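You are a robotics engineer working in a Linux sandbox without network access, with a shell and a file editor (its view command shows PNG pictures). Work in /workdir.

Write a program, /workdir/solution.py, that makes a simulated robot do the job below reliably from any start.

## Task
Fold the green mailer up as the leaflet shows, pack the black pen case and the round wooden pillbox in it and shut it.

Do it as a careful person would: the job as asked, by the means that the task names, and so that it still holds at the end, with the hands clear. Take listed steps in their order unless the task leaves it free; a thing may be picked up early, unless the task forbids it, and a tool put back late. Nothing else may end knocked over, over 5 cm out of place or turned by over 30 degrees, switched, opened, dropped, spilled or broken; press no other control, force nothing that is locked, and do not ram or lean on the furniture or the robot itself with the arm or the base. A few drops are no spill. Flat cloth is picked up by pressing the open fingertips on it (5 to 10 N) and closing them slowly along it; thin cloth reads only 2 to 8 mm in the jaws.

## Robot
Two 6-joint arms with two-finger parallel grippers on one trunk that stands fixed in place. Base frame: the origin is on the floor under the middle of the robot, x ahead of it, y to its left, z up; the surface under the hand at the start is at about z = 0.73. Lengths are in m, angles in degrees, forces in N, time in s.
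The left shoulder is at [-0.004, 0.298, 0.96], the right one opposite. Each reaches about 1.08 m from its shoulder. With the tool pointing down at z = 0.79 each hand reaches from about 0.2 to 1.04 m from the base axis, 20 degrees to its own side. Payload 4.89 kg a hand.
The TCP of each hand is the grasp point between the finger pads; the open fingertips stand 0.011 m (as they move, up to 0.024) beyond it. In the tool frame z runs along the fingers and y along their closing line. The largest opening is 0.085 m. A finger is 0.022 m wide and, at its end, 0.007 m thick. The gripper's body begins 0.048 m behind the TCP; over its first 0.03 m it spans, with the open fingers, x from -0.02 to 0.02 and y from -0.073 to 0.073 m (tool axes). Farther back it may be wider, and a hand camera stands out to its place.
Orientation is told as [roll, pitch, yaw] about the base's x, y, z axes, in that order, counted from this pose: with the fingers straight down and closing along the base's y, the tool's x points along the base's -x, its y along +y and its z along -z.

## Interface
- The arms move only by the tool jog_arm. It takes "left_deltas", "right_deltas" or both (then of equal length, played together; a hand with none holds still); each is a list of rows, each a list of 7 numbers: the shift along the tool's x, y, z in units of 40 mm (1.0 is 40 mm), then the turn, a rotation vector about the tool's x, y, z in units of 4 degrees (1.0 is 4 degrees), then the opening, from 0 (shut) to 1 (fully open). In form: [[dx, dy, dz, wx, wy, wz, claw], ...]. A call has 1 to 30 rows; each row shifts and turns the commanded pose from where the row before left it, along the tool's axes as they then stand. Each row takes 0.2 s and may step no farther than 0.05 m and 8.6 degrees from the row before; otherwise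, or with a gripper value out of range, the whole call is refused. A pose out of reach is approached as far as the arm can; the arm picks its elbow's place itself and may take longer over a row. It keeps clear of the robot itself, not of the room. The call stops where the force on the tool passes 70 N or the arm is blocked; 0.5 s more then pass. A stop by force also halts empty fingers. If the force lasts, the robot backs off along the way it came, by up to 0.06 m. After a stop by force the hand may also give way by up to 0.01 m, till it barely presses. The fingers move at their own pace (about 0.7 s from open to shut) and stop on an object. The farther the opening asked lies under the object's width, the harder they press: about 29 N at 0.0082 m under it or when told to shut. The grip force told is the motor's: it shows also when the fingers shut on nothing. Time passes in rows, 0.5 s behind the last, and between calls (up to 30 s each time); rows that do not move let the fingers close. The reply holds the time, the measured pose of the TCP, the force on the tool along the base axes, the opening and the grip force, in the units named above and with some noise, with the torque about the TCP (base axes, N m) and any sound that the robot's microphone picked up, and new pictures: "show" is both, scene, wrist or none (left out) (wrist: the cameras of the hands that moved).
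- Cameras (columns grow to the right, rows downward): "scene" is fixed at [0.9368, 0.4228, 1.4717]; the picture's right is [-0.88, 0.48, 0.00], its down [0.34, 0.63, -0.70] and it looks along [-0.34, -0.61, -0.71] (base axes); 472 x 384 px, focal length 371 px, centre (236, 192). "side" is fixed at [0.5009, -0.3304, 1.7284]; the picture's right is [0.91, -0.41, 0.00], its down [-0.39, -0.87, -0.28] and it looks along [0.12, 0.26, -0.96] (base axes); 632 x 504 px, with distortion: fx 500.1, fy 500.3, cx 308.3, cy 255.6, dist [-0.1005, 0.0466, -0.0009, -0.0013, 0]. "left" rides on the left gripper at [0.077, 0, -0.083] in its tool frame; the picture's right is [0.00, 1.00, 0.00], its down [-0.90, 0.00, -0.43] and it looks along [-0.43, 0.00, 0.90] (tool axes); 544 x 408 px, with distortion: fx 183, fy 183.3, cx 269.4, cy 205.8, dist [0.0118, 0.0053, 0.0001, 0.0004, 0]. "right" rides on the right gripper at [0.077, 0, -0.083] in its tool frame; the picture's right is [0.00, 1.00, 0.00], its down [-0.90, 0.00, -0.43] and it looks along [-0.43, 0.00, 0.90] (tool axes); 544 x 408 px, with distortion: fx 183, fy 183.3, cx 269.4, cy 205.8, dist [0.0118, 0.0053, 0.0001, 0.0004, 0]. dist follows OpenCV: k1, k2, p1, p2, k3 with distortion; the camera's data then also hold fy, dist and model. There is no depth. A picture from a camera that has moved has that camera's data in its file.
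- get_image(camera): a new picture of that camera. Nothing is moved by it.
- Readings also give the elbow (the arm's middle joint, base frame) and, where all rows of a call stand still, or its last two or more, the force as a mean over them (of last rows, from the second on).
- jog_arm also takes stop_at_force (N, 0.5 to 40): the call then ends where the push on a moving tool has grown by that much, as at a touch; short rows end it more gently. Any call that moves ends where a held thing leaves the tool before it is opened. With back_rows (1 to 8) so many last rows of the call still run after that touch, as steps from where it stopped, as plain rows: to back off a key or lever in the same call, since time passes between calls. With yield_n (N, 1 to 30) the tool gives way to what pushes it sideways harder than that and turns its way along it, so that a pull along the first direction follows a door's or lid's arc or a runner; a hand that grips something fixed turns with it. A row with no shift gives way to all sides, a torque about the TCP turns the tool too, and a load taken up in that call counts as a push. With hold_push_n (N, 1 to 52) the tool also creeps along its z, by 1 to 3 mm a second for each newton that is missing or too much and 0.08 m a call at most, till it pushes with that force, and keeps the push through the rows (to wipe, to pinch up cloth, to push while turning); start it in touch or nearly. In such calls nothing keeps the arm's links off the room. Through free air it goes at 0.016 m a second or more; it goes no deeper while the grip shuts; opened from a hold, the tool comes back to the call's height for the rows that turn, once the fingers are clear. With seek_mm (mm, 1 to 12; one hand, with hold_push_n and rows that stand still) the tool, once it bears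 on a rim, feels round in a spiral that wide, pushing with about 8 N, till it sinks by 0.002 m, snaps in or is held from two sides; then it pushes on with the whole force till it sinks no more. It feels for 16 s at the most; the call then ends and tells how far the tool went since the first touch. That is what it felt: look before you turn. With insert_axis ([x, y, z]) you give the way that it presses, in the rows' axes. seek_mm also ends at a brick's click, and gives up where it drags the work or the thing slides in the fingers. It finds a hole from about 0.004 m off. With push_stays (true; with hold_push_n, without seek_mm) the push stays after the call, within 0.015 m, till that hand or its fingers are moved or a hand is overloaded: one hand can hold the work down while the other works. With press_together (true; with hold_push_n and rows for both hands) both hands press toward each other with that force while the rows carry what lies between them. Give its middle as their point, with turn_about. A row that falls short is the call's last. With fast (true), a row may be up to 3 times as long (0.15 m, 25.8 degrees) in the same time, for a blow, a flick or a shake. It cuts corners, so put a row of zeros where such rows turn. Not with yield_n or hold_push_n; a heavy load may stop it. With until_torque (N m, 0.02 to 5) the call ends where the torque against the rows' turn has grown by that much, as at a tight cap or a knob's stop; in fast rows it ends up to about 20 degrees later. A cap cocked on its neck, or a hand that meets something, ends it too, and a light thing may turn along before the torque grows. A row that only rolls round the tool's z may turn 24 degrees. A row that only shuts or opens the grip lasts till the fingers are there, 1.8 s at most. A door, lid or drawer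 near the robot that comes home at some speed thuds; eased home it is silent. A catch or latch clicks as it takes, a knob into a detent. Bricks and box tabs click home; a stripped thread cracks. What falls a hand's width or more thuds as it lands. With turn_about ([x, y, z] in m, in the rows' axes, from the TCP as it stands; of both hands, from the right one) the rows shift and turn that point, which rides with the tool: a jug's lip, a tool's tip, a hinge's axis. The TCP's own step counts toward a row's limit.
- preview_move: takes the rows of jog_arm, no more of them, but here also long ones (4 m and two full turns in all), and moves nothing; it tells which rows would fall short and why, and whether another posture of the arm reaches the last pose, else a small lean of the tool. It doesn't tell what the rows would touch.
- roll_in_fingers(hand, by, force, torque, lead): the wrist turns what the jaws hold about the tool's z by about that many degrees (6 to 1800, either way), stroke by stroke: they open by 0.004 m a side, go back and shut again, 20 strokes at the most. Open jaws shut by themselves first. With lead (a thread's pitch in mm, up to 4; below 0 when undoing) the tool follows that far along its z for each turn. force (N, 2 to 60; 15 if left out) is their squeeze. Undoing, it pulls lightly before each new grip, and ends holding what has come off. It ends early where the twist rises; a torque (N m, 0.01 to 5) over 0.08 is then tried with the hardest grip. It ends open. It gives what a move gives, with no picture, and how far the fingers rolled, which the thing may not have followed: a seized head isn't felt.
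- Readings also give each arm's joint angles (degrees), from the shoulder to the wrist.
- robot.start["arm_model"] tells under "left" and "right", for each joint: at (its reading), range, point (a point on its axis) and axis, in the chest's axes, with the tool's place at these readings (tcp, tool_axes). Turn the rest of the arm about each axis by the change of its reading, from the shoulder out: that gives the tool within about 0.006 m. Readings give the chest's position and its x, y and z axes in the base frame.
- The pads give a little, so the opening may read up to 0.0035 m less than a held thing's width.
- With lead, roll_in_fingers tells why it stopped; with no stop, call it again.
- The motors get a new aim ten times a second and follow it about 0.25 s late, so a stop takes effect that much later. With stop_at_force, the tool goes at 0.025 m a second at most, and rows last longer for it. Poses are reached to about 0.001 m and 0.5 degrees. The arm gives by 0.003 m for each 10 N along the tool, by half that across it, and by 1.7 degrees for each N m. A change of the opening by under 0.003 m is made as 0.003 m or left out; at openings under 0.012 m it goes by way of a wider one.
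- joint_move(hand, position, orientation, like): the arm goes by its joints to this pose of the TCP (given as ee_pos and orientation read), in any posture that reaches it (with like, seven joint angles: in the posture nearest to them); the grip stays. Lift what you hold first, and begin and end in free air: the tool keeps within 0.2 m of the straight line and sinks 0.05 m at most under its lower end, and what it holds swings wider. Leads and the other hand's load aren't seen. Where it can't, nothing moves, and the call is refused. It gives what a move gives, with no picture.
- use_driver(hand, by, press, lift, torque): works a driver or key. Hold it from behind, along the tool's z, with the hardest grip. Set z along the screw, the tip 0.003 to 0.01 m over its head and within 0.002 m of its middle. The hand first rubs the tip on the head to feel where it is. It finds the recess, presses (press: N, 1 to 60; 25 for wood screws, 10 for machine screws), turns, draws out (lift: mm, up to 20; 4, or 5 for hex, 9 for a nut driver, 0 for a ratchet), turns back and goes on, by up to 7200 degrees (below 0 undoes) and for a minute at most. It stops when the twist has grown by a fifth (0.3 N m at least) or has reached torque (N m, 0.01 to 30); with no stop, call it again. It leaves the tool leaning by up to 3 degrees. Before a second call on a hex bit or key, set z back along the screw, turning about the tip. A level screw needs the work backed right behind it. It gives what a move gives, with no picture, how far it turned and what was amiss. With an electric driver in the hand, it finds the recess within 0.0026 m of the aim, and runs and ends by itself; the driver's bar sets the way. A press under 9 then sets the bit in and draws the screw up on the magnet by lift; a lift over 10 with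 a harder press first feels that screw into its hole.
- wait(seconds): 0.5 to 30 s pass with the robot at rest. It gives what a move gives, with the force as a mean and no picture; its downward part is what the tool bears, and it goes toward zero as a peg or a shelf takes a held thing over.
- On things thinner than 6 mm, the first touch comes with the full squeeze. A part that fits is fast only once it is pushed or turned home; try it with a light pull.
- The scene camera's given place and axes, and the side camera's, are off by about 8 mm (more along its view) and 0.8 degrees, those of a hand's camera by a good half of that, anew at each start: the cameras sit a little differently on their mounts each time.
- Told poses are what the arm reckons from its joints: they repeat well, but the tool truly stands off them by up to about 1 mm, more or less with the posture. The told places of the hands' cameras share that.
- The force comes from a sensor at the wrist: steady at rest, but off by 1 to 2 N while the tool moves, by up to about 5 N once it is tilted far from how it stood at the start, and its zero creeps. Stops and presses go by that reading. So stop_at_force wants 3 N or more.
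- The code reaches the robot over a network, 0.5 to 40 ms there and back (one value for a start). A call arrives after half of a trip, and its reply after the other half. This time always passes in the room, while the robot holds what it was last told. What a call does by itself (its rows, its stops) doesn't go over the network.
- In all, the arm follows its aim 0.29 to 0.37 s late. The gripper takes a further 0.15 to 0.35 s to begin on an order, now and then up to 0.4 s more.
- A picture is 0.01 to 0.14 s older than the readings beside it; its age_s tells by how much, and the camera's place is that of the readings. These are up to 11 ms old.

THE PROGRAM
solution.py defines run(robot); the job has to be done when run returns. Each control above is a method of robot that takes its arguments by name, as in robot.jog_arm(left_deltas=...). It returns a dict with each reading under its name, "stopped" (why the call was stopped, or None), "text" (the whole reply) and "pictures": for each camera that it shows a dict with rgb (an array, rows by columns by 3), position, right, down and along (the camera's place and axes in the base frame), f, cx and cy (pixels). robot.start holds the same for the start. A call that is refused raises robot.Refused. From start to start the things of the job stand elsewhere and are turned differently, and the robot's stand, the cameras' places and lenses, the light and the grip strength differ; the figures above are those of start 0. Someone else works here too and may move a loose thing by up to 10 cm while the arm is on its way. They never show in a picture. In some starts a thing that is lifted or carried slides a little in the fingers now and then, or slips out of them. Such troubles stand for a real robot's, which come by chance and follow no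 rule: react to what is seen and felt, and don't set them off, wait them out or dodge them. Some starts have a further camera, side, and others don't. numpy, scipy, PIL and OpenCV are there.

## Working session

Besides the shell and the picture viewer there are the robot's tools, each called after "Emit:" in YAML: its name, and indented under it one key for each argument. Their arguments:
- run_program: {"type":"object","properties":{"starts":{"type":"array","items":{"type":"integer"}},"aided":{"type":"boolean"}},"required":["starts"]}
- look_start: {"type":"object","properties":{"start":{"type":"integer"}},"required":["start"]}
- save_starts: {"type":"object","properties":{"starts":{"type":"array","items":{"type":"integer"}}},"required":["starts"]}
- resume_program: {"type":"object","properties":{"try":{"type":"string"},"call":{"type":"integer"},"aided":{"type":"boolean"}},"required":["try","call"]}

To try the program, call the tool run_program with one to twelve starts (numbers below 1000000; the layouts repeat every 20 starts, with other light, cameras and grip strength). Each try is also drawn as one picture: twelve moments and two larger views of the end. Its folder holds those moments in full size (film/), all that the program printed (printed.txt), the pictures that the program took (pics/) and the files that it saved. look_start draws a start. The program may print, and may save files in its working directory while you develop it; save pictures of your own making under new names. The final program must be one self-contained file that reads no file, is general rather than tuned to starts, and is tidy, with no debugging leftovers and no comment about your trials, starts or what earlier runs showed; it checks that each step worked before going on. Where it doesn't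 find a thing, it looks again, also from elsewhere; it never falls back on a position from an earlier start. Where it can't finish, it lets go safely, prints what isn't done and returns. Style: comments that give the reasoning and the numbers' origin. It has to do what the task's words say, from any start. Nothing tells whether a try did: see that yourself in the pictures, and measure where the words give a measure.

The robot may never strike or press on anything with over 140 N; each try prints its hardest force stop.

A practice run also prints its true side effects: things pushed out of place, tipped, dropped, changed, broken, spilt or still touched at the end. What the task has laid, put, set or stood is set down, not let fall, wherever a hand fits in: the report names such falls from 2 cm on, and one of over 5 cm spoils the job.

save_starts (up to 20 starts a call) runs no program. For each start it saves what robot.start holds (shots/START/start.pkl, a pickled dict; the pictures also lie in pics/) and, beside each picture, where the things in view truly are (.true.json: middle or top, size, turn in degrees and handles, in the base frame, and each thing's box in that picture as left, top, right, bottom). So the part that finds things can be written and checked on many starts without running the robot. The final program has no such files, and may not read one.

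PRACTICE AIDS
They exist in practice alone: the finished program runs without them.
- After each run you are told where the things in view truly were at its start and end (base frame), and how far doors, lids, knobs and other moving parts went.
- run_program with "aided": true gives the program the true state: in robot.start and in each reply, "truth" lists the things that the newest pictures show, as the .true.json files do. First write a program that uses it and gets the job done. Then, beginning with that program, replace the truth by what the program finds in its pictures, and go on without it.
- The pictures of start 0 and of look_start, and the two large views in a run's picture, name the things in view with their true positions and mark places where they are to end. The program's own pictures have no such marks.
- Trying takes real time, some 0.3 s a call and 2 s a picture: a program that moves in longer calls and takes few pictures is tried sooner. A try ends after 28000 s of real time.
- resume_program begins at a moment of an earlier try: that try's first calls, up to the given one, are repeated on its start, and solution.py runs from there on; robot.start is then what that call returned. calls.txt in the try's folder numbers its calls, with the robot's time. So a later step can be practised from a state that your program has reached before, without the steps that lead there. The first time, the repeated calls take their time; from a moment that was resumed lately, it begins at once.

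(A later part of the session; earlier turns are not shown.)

```bash
cd /workdir; ls; ls runs | tail -8; wc -l src/*; cat src/1_core.py
```

```text
a.png
dev
dump.py
dump2.py
m0.png
m1.png
pics
runs
shots
solution.py
src
start0
030_start17
031_start17
032_start17
033_start17
034_start21
034_start38
035_start21
036_start21
  205 src/1_core.py
  235 src/2_view.py
  171 src/3_table.py
  206 src/4_paths.py
  473 src/5_job.py
 1290 total
"""Folds the green mailer, packs the pen case and the pillbox in it and shuts it.

Lengths are in mm, angles in degrees. The mailer's frame has its origin on the table under
the middle of the base, X to the right and Y toward the lid. Fingertip paths are written for
the right hand on the right half and mirrored for the left.
"""
import itertools
import math
import re

import cv2
import numpy as np
from scipy.optimize import least_squares
from scipy.spatial.transform import Rotation

LEFT, RIGHT = -1, 1                     # a side is also the sign of X there
NAME = {LEFT: "left", RIGHT: "right"}
DOWN = np.diag([-1.0, 1.0, -1.0])       # tool axes at orientation [0, 0, 0]
ACROSS, BACK, UP = np.eye(3)


class Failed(Exception):
    """A step did not work."""


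# ---------------------------------------------------------------- geometry and arms

def sin(deg):
    return np.sin(np.radians(deg))


def cos(deg):
    return np.cos(np.radians(deg))


def turn(x, y, z):
    """Matrix of a rotation vector."""
    return Rotation.from_rotvec(np.radians([x, y, z])).as_matrix()


def wrap(deg):
    return (deg + 180) % 360 - 180


def bearing(vector):
    return np.degrees(np.arctan2(vector[..., 1], vector[..., 0]))


def sweep(first, last, step):
    """From first to last, both included, in steps of about that size."""
    return np.linspace(first, last, max(1, round(abs(last - first) / step)) + 1)


def tip_length(opening):
    """TCP to fingertip: 11 mm open, 24 mm shut, on the arc of the 57.5 mm finger link."""
    return math.sqrt(57.5 ** 2 - (opening / 2 - 5.7) ** 2) - 33


def lean(out, back, spin=0):
    """Tool axes of a right hand whose wrist leans toward +X (out) and +Y (back).

    At spin 0 the camera is toward -Y and the jaws close along X; at 90 it is toward +X.
    """
    return turn(-back, out, 0) @ turn(0, 0, spin + 90) @ DOWN


def touching(point, normal, axes):
    """Place of the shut fingertip (22 x 14 mm, 22 x 24 mm at 9 mm up) that rests on a plane."""
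    corners = np.array([(x, y * k, z) for x in (-11, 11) for k in (-1, 1)
                        for y, z in ((7, 0), (12, -9))]) @ axes.T
    return point - np.min(corners @ normal) * normal


class Frame:
    """An upright frame on the table."""

    def __init__(self, x, y, z, yaw):
        self.origin, self.yaw, self.axes = np.array([x, y, z], float), yaw, turn(0, 0, yaw)
        self.place = np.array([x, y, yaw], float)

    def moved_to(self, place):
        return Frame(*place[:2], self.origin[2], place[2])

    def to_base(self, points):
        return self.origin + np.asarray(points, float) @ self.axes.T

    def from_base(self, points):
        return (np.asarray(points, float) - self.origin) @ self.axes

    def pose(self, side, tip, axes, opening=0):
        """Hand pose from a fingertip place given for the right side, mirrored for the left."""
        mirror = np.diag([side, 1.0, 1.0])
        axes = self.axes @ mirror @ axes @ np.diag([1.0, side, 1.0])
        return self.to_base(mirror @ tip) - axes[:, 2] * tip_length(opening), axes, opening


def placed(places, points):
    """Points (m, 3) as they lie in each of the frames `places` (..., x y yaw): (..., m, 3)."""
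    x, y, yaw = np.moveaxis(places, -1, 0)[..., None]
    u, v, z = np.transpose(points)
    return np.stack([x + cos(yaw) * u - sin(yaw) * v, y + sin(yaw) * u + cos(yaw) * v, z + 0 * x], -1)


def shoulder(side):
    return np.array([60.0, -420.0 * side, 960.0])


def wrist_joints(side, tcp, along):
    """The three wrist joints, from the tool inward, for a TCP and the tool's direction.

    As in robot.start["arm_model"]: the last lies 242 mm behind the TCP and 133 mm inside the
    arm's plane, and the links between them are 100 and 127 mm long.
    """
    last = tcp - 242 * along
    away = last - shoulder(side)
    distance = np.maximum(np.linalg.norm(away[..., :2], axis=-1), 133)
    plane = bearing(away) - side * np.degrees(np.arcsin(133 / distance))
    inward = side * np.stack([-sin(plane), cos(plane), 0 * plane], -1)
    link = side * np.cross(along, inward)
    middle = last - 100 * link / np.linalg.norm(link, axis=-1, keepdims=True)
    return np.stack([last, middle, middle - 127 * inward])


def arm_slack(side, joints):
    """How far (mm) these wrist joints are from where the arm cannot bring them.

    Upper arm and forearm span 817 mm straight and 175 mm folded. The joints, 64 mm in radius,
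    must also clear the trunk's beam, which ends at x = 150 and z = 800.
    """
    span = np.linalg.norm(joints[2] - shoulder(side), axis=-1)
    beam = np.hypot(np.maximum(joints[..., 0] - 150, 0), np.maximum(joints[..., 2] - 800, 0))
    return np.min([815 - span, span - 175, beam.min(0) - 64], 0)


class Hands:
    """Plays poses (TCP, tool axes, opening) as rows of jog_arm."""

    def __init__(self, robot):
        self.robot, self.reply, self.clicks = robot, robot.start, 0
        self.aim = {side: (*self.measured(side), self.opening(side)) for side in NAME}

    def measured(self, side):
        axes = Rotation.from_euler("xyz", self.reply[NAME[side] + "_orientation"], degrees=True)
        return 1000 * np.array(self.reply[NAME[side] + "_ee_pos"]), axes.as_matrix() @ DOWN

    def opening(self, side):
        return min(85.0, max(0.0, 1000 * self.reply[NAME[side] + "_opening"]))

    def fingertip(self, side):
        tcp, axes = self.measured(side)
        return tcp + axes[:, 2] * tip_length(self.opening(side))

    def force(self, side):
        return np.array(self.reply[NAME[side] + "_wrist_force"])

    def wait(self, seconds):
        self.reply = self.robot.wait(seconds=seconds)

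    @staticmethod
    def rows_to(starts, goals, step):
        """Splits the way into rows of at most `step` mm and 8 degrees: a list of {side: pose}."""
        spins = {side: Rotation.from_matrix(starts[side][1].T @ goal[1]).as_rotvec(degrees=True)
                 for side, goal in goals.items()}
        count = math.ceil(max(max(np.linalg.norm(goal[0] - starts[side][0]) / step,
                                  np.linalg.norm(spins[side]) / 8, 1) for side, goal in goals.items()))
        return [{side: (starts[side][0] + part * (goal[0] - starts[side][0]),
                        starts[side][1] @ turn(*part * spins[side]), goal[2])
                 for side, goal in goals.items()} for part in np.arange(1, count + 1) / count]

    def move(self, paths, step=45, carrying=False, **options):
        """Runs {side: [pose, ...]}; a shorter path waits at its end.

        Gives False if it ended at the touch asked for or with the carried thing gone.
        """
        plan = []
        for i in range(max(map(len, paths.values()))):
            goals = {side: path[min(i, len(path) - 1)] for side, path in paths.items()}
            plan += self.rows_to(plan[-1] if plan else self.aim, goals, step)
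        while plan:
            part, rows, wanted = plan[:30], {}, dict(self.aim)
            for side in part[0]:
                poses = [self.aim[side]] + [row[side] for row in part]
                rows[NAME[side] + "_deltas"] = [
                    [*(a[1].T @ (b[0] - a[0]) / 40).tolist(),
                     *(Rotation.from_matrix(a[1].T @ b[1]).as_rotvec(degrees=True) / 4).tolist(),
                     float(b[2]) / 85] for a, b in zip(poses, poses[1:])]
            self.reply = self.robot.jog_arm(**rows, **options)
            self.clicks += self.reply["text"].count("click")
            why = self.reply["stopped"] or ("out of reach" in self.reply["text"] and "out of reach")
            if not why:
                self.aim.update(part[-1])
                plan = plan[30:]
                continue
            # A stop makes both arms take their measured poses as the new aims.
            row = re.search(r"row (\d+)", why)
            done = min(int(row.group(1)), len(part)) if row else len(part)
            wanted.update(part[done - 1])
            self.aim = {side: (*self.measured(side), wanted[side][2]) for side in NAME}
            if "as was asked" in why or ("left the tool" in why and carrying):
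                return False
            if "left the tool" not in why:
                raise Failed(f"an arm was stopped ({why})")
            # Card that brushes both fingers counts as held; its parting is no reason to stop.
            plan = self.rows_to(self.aim, wanted, step) + [{**wanted, **row} for row in plan[done:]]
        return True
```

```bash
cd /workdir; cat src/4_paths.py
```

```text
# ---------------------------------------------------------------- fingertip paths

class Tip:
    """A pose of the right hand in the mailer's frame: between the fingertips, tool axes, opening."""

    def __init__(self, place, axes, opening=0):
        self.place, self.axes, self.opening = np.array(place, float), axes, opening

    def __iter__(self):
        return iter((self.place, self.axes, self.opening))

    def shifted(self, x=0, y=0, z=0):
        return Tip(self.place + (x, y, z), self.axes, self.opening)

    def drawn_back(self, distance):
        return self.shifted(*-distance * self.axes[:, 2])

    def opened(self, opening):
        return Tip(self.place, self.axes, opening)


HOME = Tip((190, 60, 250), lean(15, 0))         # the camera overlooks the box, upright lid and all
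BESIDE = Tip((160, -50, 160), lean(20, 0, 45))  # on the way to the front, clear of folded wings


def wall_axes(end, angle):
    """Directions up the front (end -1) or back (+1) wall and out of its outer face."""
    return np.array([0, end * cos(angle), sin(angle)]), np.array([0, end * sin(angle), -cos(angle)])


def on_wall(end, angle, x, up):
    """A point of the wall's outer face, so far up from its crease."""
    along, outside = wall_axes(end, angle)
    return (x, end * HINGE, BOARD / 2) + up * along + BOARD / 2 * outside


def resting(x, y, axes, opening=0):
    """A finger that rests on flat card."""
    return Tip(touching(np.array([x, y, BOARD]), UP, axes), axes, opening)


HOLD_BACK = resting(45, 102, lean(25, 20, 60))
HOLD_BASE = resting(45, 8, lean(28, 0))
# Two fingers, so that the blank cannot turn; the second leans toward an arm at full stretch.
HOLD_SIDE = resting(185, 0, lean(15, 0, 90), 70), resting(195, 0, turn(0, 0, -45) @ lean(25, 0, 90), 60)


def hook(y, z, tilt=30):
    """The open hand, leaning over the table's edge, with its near finger's pad ending at y, z."""
    return Tip((40, y + 42.5 * cos(tilt), z + 42.5 * sin(tilt)), lean(0, -tilt, 90), 85)


def hook_lift(angle, crease=-HINGE):
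    """The near finger lifts the card, 14 mm from its front edge, about the crease at this Y."""
    return hook(*on_wall(-1, angle, 0, crease + 106.5)[1:] + (crease + HINGE, 0))


HOOK_IN = [hook(-138, 45, 15), hook(-130, 0, 25), hook(-112, -28)]
TIP_UP = [hook_lift(angle, HINGE) for angle in sweep(0, 84, 8.4)]
# The far finger comes down on the base in an arc that pushes it neither back nor forward.
ROCK_DOWN = [hook(-17 - 105 * cos(angle), -39 + 105 * sin(angle)) for angle in sweep(46, 4, 7)]


def wall_grip(angle, x=40, up=42, out=0):
    """Pinches the front wall from above its edge."""
    return Tip((x, -HINGE, BOARD / 2) + up * wall_axes(-1, angle)[0], turn(90 - angle, 0, 0) @ lean(out, 0, 90))


def wall_hold(angle):
    """The pinch that holds the box, leaning out of the other hand's way."""
    return wall_grip(angle, 50, 44, 30)


def front_press(angle):
    """Beyond 123 degrees the hand has no room to turn; its near finger alone presses on."""
    return Tip(on_wall(-1, angle, 40, 46) + 7 * np.array([0, cos(33), -sin(33)]), turn(-33, 0, 0) @ lean(0, 0, 90), 14)


FRONT_OVER = [*map(wall_grip, sweep(67, 123, 8)), *map(front_press, (123, *sweep(123, 154, 5)))]


def lid_push(angle, back=0, up=None):
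    """Turns the back wall by the lid that stands on it: at the flap's edge, or lower on its face."""
    along, outside = wall_axes(1, angle)
    axes, x = lean(np.interp(angle, [50, 125], [28, 10]), back), np.interp(angle, [50, 125], [25, 0])
    if up is None:
        return Tip((x, HINGE + 12.5, -20.5) + 233 * along, axes)
    return Tip(touching(on_wall(1, angle, x, up), outside, axes), axes)


BACK_UP = [lid_push(angle, np.interp(angle, [45, 80], [-6, 0])) for angle in sweep(27, 92, 6.5)]
# The finger slides down to the wall itself, so that the lid's own crease is spared.
BACK_OVER = [lid_push(*values) for values in (
    (102, 6, 208), (112, 15, 205), (122, 22, 170), (128, 22, 110), (134, 18, 60), (141, 11, 54), (148, 5, 52))]
FLAP_SWING = (-25, 0, 30, 60, 90, 130, 165)     # angles at which the leans below are given


def flap_push(crease, outward, angle, radius, axes):
    """The shut finger on the outer face of an ear or wing that swings in about an upright crease."""
    along, outside = cos(angle) * ACROSS - sin(angle) * outward, sin(angle) * ACROSS + cos(angle) * outward
    return Tip(touching(crease + radius * along + BOARD / 2 * outside, outside, axes), axes)


def ear_push(end, wall, angle):
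    def at(*values):
        return np.interp(angle, FLAP_SWING, values)

    along, outward = wall_axes(end, wall)
    if end > 0:                         # the hand has to stay clear of the lid and its wing
        height, axes = at(22, 22, 22, 22, 24, 28, 28), lean(at(52, 52, 48, 42, 28, 10, 3), at(8, 0, -10, -18, -25, -27, -28))
    else:
        height, axes = 34, lean(12, at(-10, -10, -7, -3, 0, 0, 0))
    return flap_push((90, end * HINGE, BOARD / 2) + height * along, outward, angle, at(34, 34, 36, 38, 38, 38, 38), axes)


LID_HINGE = np.array([0, HINGE, 66.5])


def lid_axes(angle):
    """Directions along the lid (or flap) and out of its outer face; 0 is upright, 90 shut."""
    return wall_axes(1, 90 + angle)


def wing_push(angle):
    def at(*values):
        return np.interp(angle, FLAP_SWING, values)

    axes = lean(at(45, 45, 42, 36, 26, 10, 3), at(8, 0, -10, -18, -25, -27, -28))
    return flap_push(LID_HINGE + (82, 0, 42), BACK, angle, 38, axes)


def swing(push):
    """In to 168 degrees, and gently out again while the card springs back."""
    return [*map(push, sweep(-25, 168, 12))], [*map(push, sweep(150, 70, 16)), push(70).drawn_back(70)]


def tipped(tip, angle):
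    """The pose that tips a held box backward about its back edge."""
    axes, pivot = turn(-angle, 0, 0), np.array([0, 58.0, 0])
    return Tip(pivot + axes @ (tip.place - pivot), axes @ tip.axes, tip.opening)


def heading(angle):
    return np.array([cos(angle), 0, sin(angle)])


def side_lift(angle, y=-8, opening=0):
    """A finger's flank on the side wall's free edge, the fingertip 22 mm under it."""
    axes, edge = lean(np.interp(angle, [40, 90], [30, 14]), -4), (93.3, y, BOARD / 2) + 137 * heading(angle)
    return Tip(edge + 22 * axes[:, 2] - (11 + opening / 2) * axes[:, 1], axes, opening)


def roll(bend):
    """The inner finger rolls the inner wall over while the outer one backs the outer wall."""
    crease, outside = (93.3, -8, 66.5) + 6.9 * heading(90 + bend / 2), heading(bend)
    axes = lean(np.interp(bend, [0, 100, 165], [20, 22, 0]), -4)
    point = crease + np.interp(bend, [0, 130, 180], [46, 44, 40]) * heading(90 + bend) + BOARD / 2 * outside
    opening = 62 if bend < 90 else (97 - point[0]) / -axes[0, 1]
    corners = np.array([(0, opening / 2 + y, z) for y, z in ((0, 0), (7, 0), (12, -9))]) @ axes.T
    return Tip(point - corners[np.argmin(corners @ outside)], axes, opening)


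def astride(z, out=0, opening=0, x=90):
    """A finger on either side of the double wall."""
    return Tip((x, -8, z), lean(out, -4), opening)


def flap_grip(lid, flap):
    knee = LID_HINGE + 30 * ACROSS + 109.7 * lid_axes(lid)[0]
    return Tip(knee + 14 * lid_axes(lid + flap)[0], turn(lid + flap, 0, 0) @ lean(0, 0, 90))


def flap_bend(part):
    """The lid is bent back as the flap is bent forward, so that the hand turns by 60 degrees only."""
    return flap_grip(-45 * part, 105 * part)


def on_lid(lid, up):
    along, outside = lid_axes(lid)
    return LID_HINGE + up * along + BOARD / 2 * outside


def straddle(lid, flap):
    """Near finger on the flap, far finger on the lid, 50 mm apart: both angles are guided."""
    along, outside = lid_axes(lid + flap)
    near = LID_HINGE + 109.7 * lid_axes(lid)[0] + 37 * along + BOARD / 2 * outside
    depth = (on_lid(lid, 0) - near) @ lid_axes(lid)[1]
    tilt = max(-8, lid - 90 + math.degrees(math.asin(min(1, depth / 50))))
    across = np.array([0, cos(tilt), sin(tilt)])
    return Tip(near + max(0, 7 * across @ outside) * outside + 25 * across, lean(0, -tilt, 90), 50)


def lid_press(lid, up, tilt=10):
    """The far finger alone on the lid."""
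    return Tip(on_lid(lid, up) - 25 * np.array([0, cos(tilt), sin(tilt)]), lean(0, -tilt, 90), 50)


# (lid, flap): the flap is bent far enough in for its edge to pass behind the front wall.
TUCK = [straddle(*angles) for angles in (
    (-19, 57), (-10, 59), (0, 62), (10, 66), (20, 72), (28, 80), (35, 90), (41, 100), (46, 110),
    (50, 116), (54, 119), (58, 119), (62, 117), (65, 115))]
SHUT = [lid_press(69, 62, 20), lid_press(72, 70, 17), lid_press(75, 78, 13),
        *(lid_press(angle, 78 + 1.3 * (angle - 75)) for angle in sweep(78, 87, 3)), lid_press(90, 98).shifted(z=-8)]
HOLD_RIM = Tip((100, 0, 65.7), lean(25, 0, 90))  # the finger's edge lies across the double wall's top
```

```bash
cd /workdir; cat src/5_job.py
```

```text
# ---------------------------------------------------------------- the job

class Job:
    def __init__(self, robot):
        self.robot, self.hands = robot, Hands(robot)
        self.cameras = {side: Camera() for side in NAME}
        self.box = self.table = None
        self.folds, self.things = {}, {}
        self.opener = self.creaser = RIGHT

    # ---- moving

    def go(self, side, *path, **options):
        return self.hands.move({side: [self.box.pose(side, *tip) for tip in path]}, **options)

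    def reachable(self, side, pose):
        """The pose, shifted level by as little as gives the arm some slack."""
        shifts = level(square(ORIGIN.origin, 300, 10), 0).reshape(-1, 3)
        tcp, along = pose[0] + shifts, pose[1][:, 2]
        slack = self.table.slack(side, tcp, along) if self.table else arm_slack(side, wrist_joints(side, tcp, along))
        return tcp[np.argmin(np.linalg.norm(shifts, axis=1) + 10 * lack(slack, 25))], *pose[1:]

    def station(self, frame, tip, sides=NAME):
        """Takes the hands to mirrored places from which to look."""
        self.hands.move({side: [self.reachable(side, frame.pose(side, *tip))] for side in sides})

    def home(self, *sides):
        self.station(self.box, HOME, sides or NAME)

    def press(self, side, tip, depth=12):
        """The arm gives, so 12 mm too deep holds the card down with about 22 N."""
        self.go(side, tip.shifted(z=60), tip.shifted(z=6))
        self.go(side, tip.shifted(z=-depth), step=6)

    # ---- looking

    def views(self, sides=NAME):
        self.hands.wait(0.5)            # pictures are up to 0.14 s older than their camera's place
        return [View(self.robot.get_image(camera=NAME[side])["pictures"][NAME[side]], self.cameras[side],
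                     self.hands.opening(side)) for side in sides]

    def look(self, *free, sides=NAME):
        """Measures where the mailer is and how far the creases named are folded."""
        views = self.views(sides)
        box, folds = search_mailer(views, self.box, self.folds, free)
        self.box, self.folds, self.agreement = fit_mailer(views, box, folds, free, spans=(9, 5, 3))
        return views

    def survey(self):
        """Finds the blank, and learns from it how the hands' cameras sit. Maps the table."""
        views = [View(picture, Camera(), 85 if name in NAME.values() else None)
                 for name, picture in self.robot.start["pictures"].items()]
        height = 730.0                  # as the task states; it is felt below
        self.box = find_blank(views, height) or Frame(620, 0, height, -90)
        for _ in range(3):
            middle = self.box.to_base(MIDDLE)
            stand, views = Frame(*middle, bearing(middle) - 90), []
            # Turning the hands about their axes tells a camera's error from the blank's place.
            for x, y, spin in ((230, -50, -45), (170, -50, 10), (160, -20, 90)):
                self.station(stand, Tip((x, y, 260), lean(0, 0, spin)))
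                views += self.views()
            box = find_blank(views, height)
            if box:
                learn_table_colour(views, box)
                self.box, _, self.agreement = fit_mailer(views, box, {}, (), self.cameras.values(), (14, 8, 4, 3))
                if self.agreement > 0.8:
                    break
        else:
            raise Failed("the flat mailer was not found")
        self.table = Table(views, self.box)
        self.things = {name: find_thing(views, name, GRID, height, self.table.top) for name in THINGS}

    def over_blank(self):
        self.station(Frame(*self.box.to_base(MIDDLE), self.table.frame.yaw), HOME.shifted(y=-50))
        self.look()

    # ---- sliding the flat blank

    def plan_edge_place(self):
        """Where along the edge, and with which hands, the front and back walls are creased."""
        # The front wall overhangs by 33 mm: room for a finger, with the base still well on the table.
        places = self.table.places(sweep(*self.table.ends, 10), 88, 0)
        distance = np.linalg.norm(places[:, :2] - self.box.origin[:2], axis=1)
        reach = self.table.reach
        options = []
        for opener, creaser in ((RIGHT, RIGHT), (LEFT, LEFT), (RIGHT, LEFT), (LEFT, RIGHT)):
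            slack = np.min([reach(places, opener, HOOK_IN + TIP_UP), reach(places, -opener, [HOLD_BACK, HOLD_BASE]),
                            reach(places, creaser, FRONT_OVER + BACK_UP + BACK_OVER),
                            np.max([reach(places, -creaser, [tip]) for tip in HOLD_SIDE], 0)], 0)
            cost = lack(self.table.gap(places, footprint({})), 45) + lack(slack, 40) + 10 * lack(slack, 5)
            cost += 0.1 * distance + 30 * (opener != creaser) + 5 * (opener == LEFT)
            options.append((cost.min(), opener, creaser, tuple(places[cost.argmin()])))
        _, self.opener, self.creaser, place = min(options)
        return self.box.moved_to(place)

    def plan_stroke(self, route):
        """Two fingers that slide the blank along as much of the route as they can: {side: poses}."""
        spots = level(np.dstack(np.meshgrid(sweep(-210, 210, 30), sweep(-90, 270, 30))), BOARD).reshape(-1, 3)
        card = cv2.erode(stamp(outlines(ORIGIN, {}), CELL), np.ones((13, 13)))
        spots = spots[card[tuple(np.int32((spots[:, :2].T + 340) / CELL))] > 0]
        tracks = placed(route, spots) + self.box.origin[2] * UP
        axes, usable = {}, {}
        for side in NAME:
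            # Each hand leans toward its own shoulder: it reaches farther and leaves the other room.
            away = bearing(tracks.mean((0, 1)) - shoulder(side))
            axes[side] = turn(20 * sin(away), -20 * cos(away), 0) @ DOWN
            slack = self.table.slack(side, tracks - 24 * axes[side][:, 2], axes[side][:, 2])
            usable[side] = (slack > 10) & (self.table.inside(tracks) > 20)
        apart = tracks[:, :, None, 1] - tracks[:, None, :, 1]
        rows = np.cumprod(usable[LEFT][:, :, None] & usable[RIGHT][:, None] & (apart > 170), 0).sum(0)
        off_middle = np.linalg.norm(spots - MIDDLE, axis=1)
        score = rows + np.minimum(apart.min(0), 240) / 1000 - np.maximum.outer(off_middle, off_middle) / 3000
        pair = np.unravel_index(score.argmax(), score.shape)
        if rows[pair] < 2:
            raise Failed("the hands cannot reach the blank")
        return {side: [(touching(point, UP, axes[side]) - 24 * axes[side][:, 2], axes[side], 0)
                       for point in tracks[:rows[pair], spot]] for side, spot in zip((LEFT, RIGHT), pair)}

    def bring_to_edge(self):
        """Card cannot be pinched off the table, so the front wall is slid out over the edge."""
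        goal = self.plan_edge_place()

        def raised(strokes, index, *heights):
            return {side: [(path[index][0] + height * UP, *path[index][1:]) for height in heights]
                    for side, path in strokes.items()}

        for _ in range(12):
            x, y, _ = goal.from_base(self.box.origin)
            if abs(x) < 12 and abs(y) < 3.5 and abs(wrap(self.box.yaw - goal.yaw)) < 1.5:
                return
            route, self.gap = self.table.route(self.box, goal, {})
            strokes, planned = self.plan_stroke(route), self.box
            self.hands.move(raised(strokes, 0, 130))
            self.look()
            if np.linalg.norm(self.box.place - planned.place) < 15:
                # 6 mm too deep is about 10 N a finger; the pads grip card better than the table does.
                self.hands.move(raised(strokes, 0, 25, 4, -6))
                self.hands.move({side: [(tcp - 6 * UP, *rest) for tcp, *rest in path] for side, path in strokes.items()})
                self.hands.move(raised(strokes, -1, -6, 6, 60))
                self.box = self.box.moved_to(route[len(strokes[LEFT]) - 1])
            self.over_blank()
        raise Failed("the blank would not slide to the table's edge")

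    # ---- front and back walls

    def start_back_crease(self):
        """Nothing gets under the lid, so the base is tipped up against the held back wall instead."""
        side = self.opener
        self.press(-side, HOLD_BACK)
        self.go(side, *HOOK_IN, *TIP_UP)
        self.hands.wait(4)
        self.go(side, *TIP_UP[-2:2:-1])
        self.go(-side, HOLD_BACK.shifted(z=6), HOLD_BACK.shifted(z=105))
        # Rocking the base back onto the table lifts the lid.
        self.go(side, *ROCK_DOWN)
        self.go(-side, HOLD_BASE.shifted(z=95))
        self.press(-side, HOLD_BASE)
        self.go(side, *HOOK_IN[1::-1])
        self.home(side)
        self.folds["back wall"] = 38
        self.look("back wall")

    def hold_side(self, side):
        tip = max(HOLD_SIDE, key=lambda tip: min(self.table.reach(self.box.place, side, [tip]), 30))
        self.press(side, tip)
        return tip

    def pinch_front(self, side, start):
        """Lifts the front wall to 60 degrees, where it lies along the fingers, and closes on it."""
        self.go(side, *map(hook_lift, sweep(start, 60, 12)))
        grip = wall_grip(60)
        self.go(side, *(grip.shifted(*(opening / 2 - 1.5) * np.array([0, cos(30), sin(30)])).opened(opening)
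                        for opening in (70, 50, 30, 12)), grip, grip)
        self.check_pinch(side, "front wall")

    def check_pinch(self, side, panel):
        if not BOARD - 2 < self.hands.opening(side) < BOARD + 2.5:
            raise Failed(f"the {panel} is not between the fingers")

    def release_front(self, side, first, last):
        """Follows the wall as it springs back, opening on the way."""
        angles = sweep(first, last, 8)
        path = [wall_grip(angle).opened(opening) for angle, opening in zip(angles, np.linspace(16, 30, len(angles)))]
        self.go(side, *path, path[-1].drawn_back(60))

    def crease_walls(self):
        """A crease keeps 0.6 of its deepest fold once held there, so both walls go to about 145."""
        side = self.opener
        self.go(side, *HOOK_IN)
        self.pinch_front(side, 0)
        self.go(-side, HOLD_BASE.shifted(10, 0, 25), Tip((110, 0, 60), lean(22, 0, 30)))
        hold = self.hold_side(-side)
        if side != self.creaser:        # that arm is too far off to lean over the box
            self.go(side, *map(wall_grip, sweep(67, 99, 8)))
            self.hands.wait(3)
            self.release_front(side, 91, 60)
            leaving, hold = hold, self.hold_side(side)
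            side = self.creaser
            self.go(side, leaving.shifted(z=6), leaving.shifted(z=110), hook_lift(35).shifted(0, -20, 70))
            self.pinch_front(side, 35)
        self.go(side, *FRONT_OVER)
        self.hands.wait(12)
        self.go(side, *map(front_press, sweep(141, 123, 9)))
        self.release_front(side, 115, 86)
        start = BACK_UP[0]
        self.go(side, Tip((170, 0, 120), lean(20, 0, 50)), Tip((180, 200, start.place[2]), start.axes),
                start.shifted(105), *BACK_UP)
        self.go(side, *BACK_OVER, step=25)
        self.hands.wait(12)
        self.go(side, *BACK_OVER[-2::-1], *BACK_UP[:-4:-1], step=25)
        self.go(side, BACK_UP[-3].shifted(z=60), Tip((150, 100, 270), HOME.axes))
        self.go(-side, hold.shifted(z=6), hold.shifted(z=120))
        self.home()
        self.folds.update({"front wall": 86, "back wall": 85})
        self.look("front wall", "back wall")

    # ---- holding and moving the box by its front wall

    def take_wall(self, side):
        grip = wall_hold(self.folds["front wall"])
        self.go(side, BESIDE, grip.opened(36).drawn_back(70), grip.opened(36).drawn_back(35))
        if not self.go(side, grip.opened(36), stop_at_force=6):
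            raise Failed("something is in the way of the fingers")
        self.go(side, grip, grip, grip)
        self.check_pinch(side, "front wall")
        return grip

    def leave_wall(self, side, grip):
        self.go(side, grip, *[grip.opened(30)] * 3, grip.opened(30).drawn_back(70), BESIDE)

    def make_room(self, work, room=0):
        """Slides the box, if need be, to where the arms reach the paths in `work` ({side: path})."""
        table, here = self.table, self.table.frame.from_base(self.box.origin)
        places = np.vstack([self.box.place, table.places(here[0] + sweep(-330, 330, 15), sweep(100, 250, 15), sweep(-105, 105, 15))])
        slack = np.min([table.reach(places, side, path) for side, path in work.items()], 0)
        gap = table.gap(places, footprint(self.folds))
        support = table.inside(placed(places, CORNERS["base"])).min(-1)
        change = np.linalg.norm(np.column_stack([places[:, :2] - self.box.origin[:2], 2 * wrap(places[:, 2] - self.box.yaw)]), axis=1)
        cost = lack(slack, 40) + 10 * lack(slack, 8) + 2 * lack(gap, room + 10) + 10 * lack(support, 20) + 0.1 * change
        best = np.argmin(cost + 25 * (change > 0))
        self.why = slack[[0, best]], gap[[0, best]], support[[0, best]]
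        if best == 0:
            return
        route, self.gap = table.route(self.box, self.box.moved_to(places[best]), self.folds)
        side = max(NAME, key=lambda side: table.reach(route, side, [wall_hold(self.folds["front wall"])]).min())
        grip = self.take_wall(side)
        self.station(self.box.moved_to(route[-1]), HOME.shifted(60, 0, 30), [-side])
        self.hands.move({side: [self.box.moved_to(place).pose(side, *grip) for place in route]})
        self.box = self.box.moved_to(route[-1])
        self.leave_wall(side, grip)
        self.home()
        self.look("front wall", "back wall")

    def finish(self, side, grip, folds, *free):
        """Lets go of the front wall and measures what the step has made."""
        self.leave_wall(side, grip)
        self.home()
        self.folds.update(folds)
        self.look(*free)

    # ---- ears, side walls, wings and flap

    def fold_ears(self, side):
        def paths():
            return [swing(lambda angle: ear_push(end, self.folds[wall], angle)) for end, wall in ((1, "back wall"), (-1, "front wall"))]

        self.make_room({side: [tip for inward, _ in paths() for tip in inward], -side: [wall_hold(88)]})
        grip = self.take_wall(-side)
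        (back, back_out), (front, front_out) = paths()
        near = back[0].shifted(25)
        self.go(side, Tip((220, 10, 110), near.axes), near.drawn_back(50), near, *back)
        self.hands.wait(2)
        self.go(side, *back_out, Tip((150, -50, 110), front[0].axes), front[0].shifted(z=70), *front)
        self.hands.wait(2)
        self.go(side, *front_out)
        self.home(side)
        ears = [f"{NAME[side]} {end} ear" for end in ("front", "back")]
        self.finish(-side, grip, dict.fromkeys(ears, 90), *ears, "front wall", "back wall")

    def right_back_wall(self, side):
        """Folding its ears presses the back wall outward, and a crease stays where it is pushed."""
        path = [*map(lid_push, sweep(52, 102, 7))]
        _, y, z = path[0].place
        self.go(side, Tip((190, y, 190), path[0].axes), Tip((110, y, z), path[0].axes), *path, *path[-2:-5:-1])
        self.go(side, path[-4].shifted(z=50), Tip((150, 100, 270), HOME.axes))
        self.home(side)

    def raise_side(self, side):
        under, rolling = side_lift(16, -32), [*map(roll, sweep(0, 150, 10))]
        self.make_room({side: [under.shifted(32), *rolling], -side: [tipped(wall_hold(88), angle) for angle in (0, 22)]}, 20)
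        grip = self.take_wall(-side)
        if self.folds["back wall"] < 83:
            self.right_back_wall(side)
        # Tipping the box lifts the flat side wall far enough for a finger to get under its edge.
        self.go(-side, *(tipped(grip, angle) for angle in (8, 15, 22)))
        self.go(side, Tip((200, -40, 130), under.axes), under.shifted(32, 0, 70), under.shifted(32, 0, -3),
                under.shifted(z=-3), side_lift(20, -32), side_lift(25, -32))
        self.go(-side, tipped(grip, 15), tipped(grip, 8), grip, grip.shifted(z=-3))
        self.go(side, *(side_lift(angle, np.interp(angle, [25, 70], [-32, -8])) for angle in sweep(33, 97, 8)))
        self.hands.wait(3)
        self.go(side, *map(side_lift, sweep(88, 40, 12)), side_lift(35).shifted(z=90))
        raising = [side_lift(angle, opening=62) for angle in sweep(40, 88, 12)]
        self.go(side, raising[0].shifted(15, 0, 80), raising[0].shifted(15), *raising)
        self.go(side, *rolling, step=12)
        # The tabs drag on the base for the last 15 degrees: a deep pinch, turned outward, gets them over.
        for _ in range(4):
            self.go(side, astride(20, -4, 40, 84), astride(13, -10, 40, 89), *[astride(13, -10)] * 3,
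                    *(astride(14 + i, 3 * i - 10) for i in range(1, 5)), astride(18), astride(18))
            if self.hands.opening(side) < 11.5:         # the double wall is 10 mm thick
                break
        # Sliding the pinch down clicks the tabs into their slots; a press on top squares the wall.
        self.hands.clicks = 0
        self.go(side, astride(-1), step=3)
        self.go(side, astride(9), *[astride(9, 0, 30)] * 3, astride(85, 0, 30), astride(85), astride(85), astride(72))
        self.go(side, astride(52), step=3)
        self.go(side, astride(90), Tip((170, -8, 130), HOME.axes))
        self.home(side)
        walls = {f"{NAME[side]} {name}": 90 for name in ("outer wall", "wall top", "inner wall")}
        self.finish(-side, grip, {**walls, "back wall": 88}, f"{NAME[side]} outer wall", "front wall", "back wall")

    def fold_wing(self, side):
        inward, outward = swing(wing_push)
        self.make_room({side: inward, -side: [wall_hold(88)]})
        grip = self.take_wall(-side)
        self.go(-side, grip.shifted(z=-3))
        self.go(side, Tip((200, inward[0].place[1], 150), inward[0].axes), inward[0].shifted(25), *inward)
        self.hands.wait(2)
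        self.go(side, *outward, BESIDE)
        self.home(side)
        self.finish(-side, grip, {NAME[side] + " wing": 90}, NAME[side] + " wing", "lid")

    def abler_side(self, path):
        """The right arm, unless only the left reaches the path well."""
        return max((RIGHT, LEFT), key=lambda side: min(self.table.reach(self.box.place, side, path), 40))

    def fold_flap(self):
        bending, around = [*map(flap_bend, sweep(0, 1, 0.08))], flap_bend(0).opened(70)
        side = self.abler_side(bending)
        self.make_room({side: [around.shifted(z=62), *bending], -side: [wall_hold(88)]})
        grip = self.take_wall(-side)
        self.go(-side, grip.shifted(z=-3))
        self.go(side, Tip((130, 50, 260), lean(10, 0, 90), 70), around.shifted(z=62), around, *[bending[0]] * 4)
        self.check_pinch(side, "flap")
        self.go(side, *bending)
        self.hands.wait(3)
        eased = flap_bend(0.57).opened(40)
        self.go(side, *map(flap_bend, sweep(0.92, 0.57, 0.08)), *[eased] * 3, eased.drawn_back(70))
        self.home(side)
        self.finish(-side, grip, {"lid": -19, "flap": 57}, "lid", "flap")

    # ---- packing

    def plan_grip(self, name, thing):
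        """The hand, its axes at the thing and its axes in the box, for a grip across the thing's width."""
        options = []
        yaws = thing.yaw + (np.array([0, 180]) if name == "pen case" else np.arange(0, 360, 15))
        for side, yaw, tilt in itertools.product((RIGHT, LEFT), yaws, (0, 7, 14, -7)):
            # A lean about the closing line adds reach and leaves the pads flat on the thing's sides.
            leaning = turn(0, -tilt, 0) @ DOWN
            axes = turn(0, 0, yaw) @ leaning
            stowed = turn(0, 0, 90 + 90 * side * (name == "pen case")) @ leaning
            tcp = thing.origin + np.outer((30, 150), UP)
            slack = min(self.table.slack(side, tcp, axes[:, 2]).min(),
                        self.table.slack(side, self.box.to_base((0, 0, 120)), self.box.axes @ stowed[:, 2]))
            # The last joint turns by 175 degrees at most from the arm's own direction.
            first, last = (wrap(bearing(-hand[:, 0]) - bearing(place - shoulder(side)))
                           for hand, place in ((axes, thing.origin), (self.box.axes @ stowed, self.box.origin)))
            cost = 10 * lack(slack, 20) + 10 * lack(150 - abs(first), 0) + abs(tilt) + 0.1 * abs(first - last) + 20 * (side == LEFT)
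            options.append((cost, len(options), side, axes, stowed))
        return min(options)[2:]

    def seek_thing(self, name):
        """Looks over the table from several places."""
        for x, y in ((190, 60), (350, 150), (350, -50), (500, 100)):
            self.station(Frame(*self.box.origin, self.table.frame.yaw), Tip((x, y, 280), lean(0, 0)))
            thing = find_thing(self.views(), name, GRID, self.box.origin[2], self.table.top)
            if thing:
                return thing
        raise Failed(f"the {name} was not found")

    def over_thing(self, name):
        """Takes a hand over the thing and measures it from there."""
        _, width, height = THINGS[name]
        for _ in range(5):
            thing = self.things[name] or self.seek_thing(name)
            side, axes, _ = self.plan_grip(name, thing)
            # The other hand withdraws to its own side. The camera, which is 77 mm beside the fingers,
            # comes to stand over the thing.
            self.hands.move({-side: [self.reachable(-side, (shoulder(-side) + (380, 120 * -side, 60), DOWN, 0))]})
            hover = thing.origin + (height + 130) * UP - 60 * axes[:, 0], axes, width + 30
            self.hands.move({side: [self.reachable(side, hover)]})
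            self.things[name] = find_thing(self.views([side]), name, square(thing.origin, 180, 1.5), thing.origin[2])
            if self.things[name] and np.linalg.norm(self.things[name].origin - thing.origin) < 25:
                plan = self.plan_grip(name, self.things[name])
                if plan[0] == side:
                    return plan
        raise Failed(f"the {name} was not found")

    def pack(self, name):
        length, width, height = THINGS[name]
        side, axes, stowed = self.over_thing(name)
        thing, depth = self.things[name], 6

        def at(origin, axes, up, opening):
            return origin + (up + depth) * UP - tip_length(width) * axes[:, 2], axes, opening

        self.hands.move({side: [at(thing.origin, axes, 25, width + 30)]})
        self.hands.move({side: [at(thing.origin, axes, 0, width + 30)]}, stop_at_force=6)
        self.hands.move({side: [at(thing.origin, axes, 0, 0)] * 4})
        self.grip_width = self.hands.opening(side)
        y = 0 if name == "pen case" else -16

        def boxed(x, y, up, opening=0):
            return at(self.box.to_base((side * x, y, 0)), self.box.axes @ stowed, up, opening)

        self.hands.move({side: [at(thing.origin, axes, 30, 0), boxed(200, -45, 35), boxed(190, -45, 88), boxed(3, -45, 88),
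                                boxed(3, y, 83), boxed(3, y, 20)]}, carrying=True)
        self.hands.move({side: [boxed(3, y, -4)]}, step=4, stop_at_force=4, carrying=True)
        tcp, axes, _ = self.hands.aim[side]
        self.hands.move({side: [(tcp, axes, width + 8)] * 3 + [(tcp + 30 * UP, axes, width + 8), boxed(3, -25, 88, width + 8)]})
        if name == "pen case":
            # The hand has no room beside the lid, so the case is pushed the last 33 mm to the back wall.
            axes = lean(0, 6)
            self.go(side, Tip((3, -35, 95), lean(0, 0, 45)), Tip((3, -36, 90), axes), Tip((3, -34, 11), axes))
            self.go(side, Tip((3, 1, 11), axes), step=8)
            self.go(side, Tip((3, -10, 11), axes), Tip((3, -30, 95), lean(0, 0)))
        self.go(side, Tip((150, -50, 130), lean(10, 0)))
        self.home()
        views = self.look("lid", "flap")
        self.things[name] = find_thing(views, name, square(self.box.origin, 130, 1.5), self.box.origin[2] + BOARD)

    # ---- shutting

    def shut(self):
        side = self.abler_side(TUCK)
        self.make_room({side: TUCK + SHUT, -side: [HOLD_RIM]})
        self.go(-side, BESIDE, HOLD_RIM.shifted(30, 0, 60))
        self.press(-side, HOLD_RIM, 8)
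        start = TUCK[0]
        self.go(side, Tip((130, 60, 265), lean(5, -15, 90), 50), Tip((0, start.place[1] + 20, 255), start.axes, 50),
                start.shifted(*25 * lid_axes(38)[1]), start)
        self.go(side, *TUCK, step=15)
        self.go(side, *SHUT, step=5)
        self.hands.wait(3)
        self.go(side, SHUT[-1].shifted(z=18), SHUT[-1].shifted(z=100))
        self.go(-side, HOLD_RIM.shifted(z=10), BESIDE)
        self.home()
        self.folds.update({"lid": 90, "flap": 90})
        self.look("lid")

    def steps(self):
        return [("find the mailer", self.survey),
                ("slide it to the table's edge", self.bring_to_edge),
                ("start the back wall's crease", self.start_back_crease),
                ("fold up the front and back walls", self.crease_walls),
                ("fold in the right ears", lambda: self.fold_ears(RIGHT)),
                ("fold in the left ears", lambda: self.fold_ears(LEFT)),
                ("roll in the left wall", lambda: self.raise_side(LEFT)),
                ("roll in the right wall", lambda: self.raise_side(RIGHT)),
                ("fold the right wing", lambda: self.fold_wing(RIGHT)),
                ("fold the left wing", lambda: self.fold_wing(LEFT)),
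                ("fold the flap", self.fold_flap),
                ("pack the pen case", lambda: self.pack("pen case")),
                ("pack the pillbox", lambda: self.pack("pillbox")),
                ("shut the lid", self.shut)]


def run(robot):
    job = Job(robot)
    for what, step in job.steps():
        step()
```

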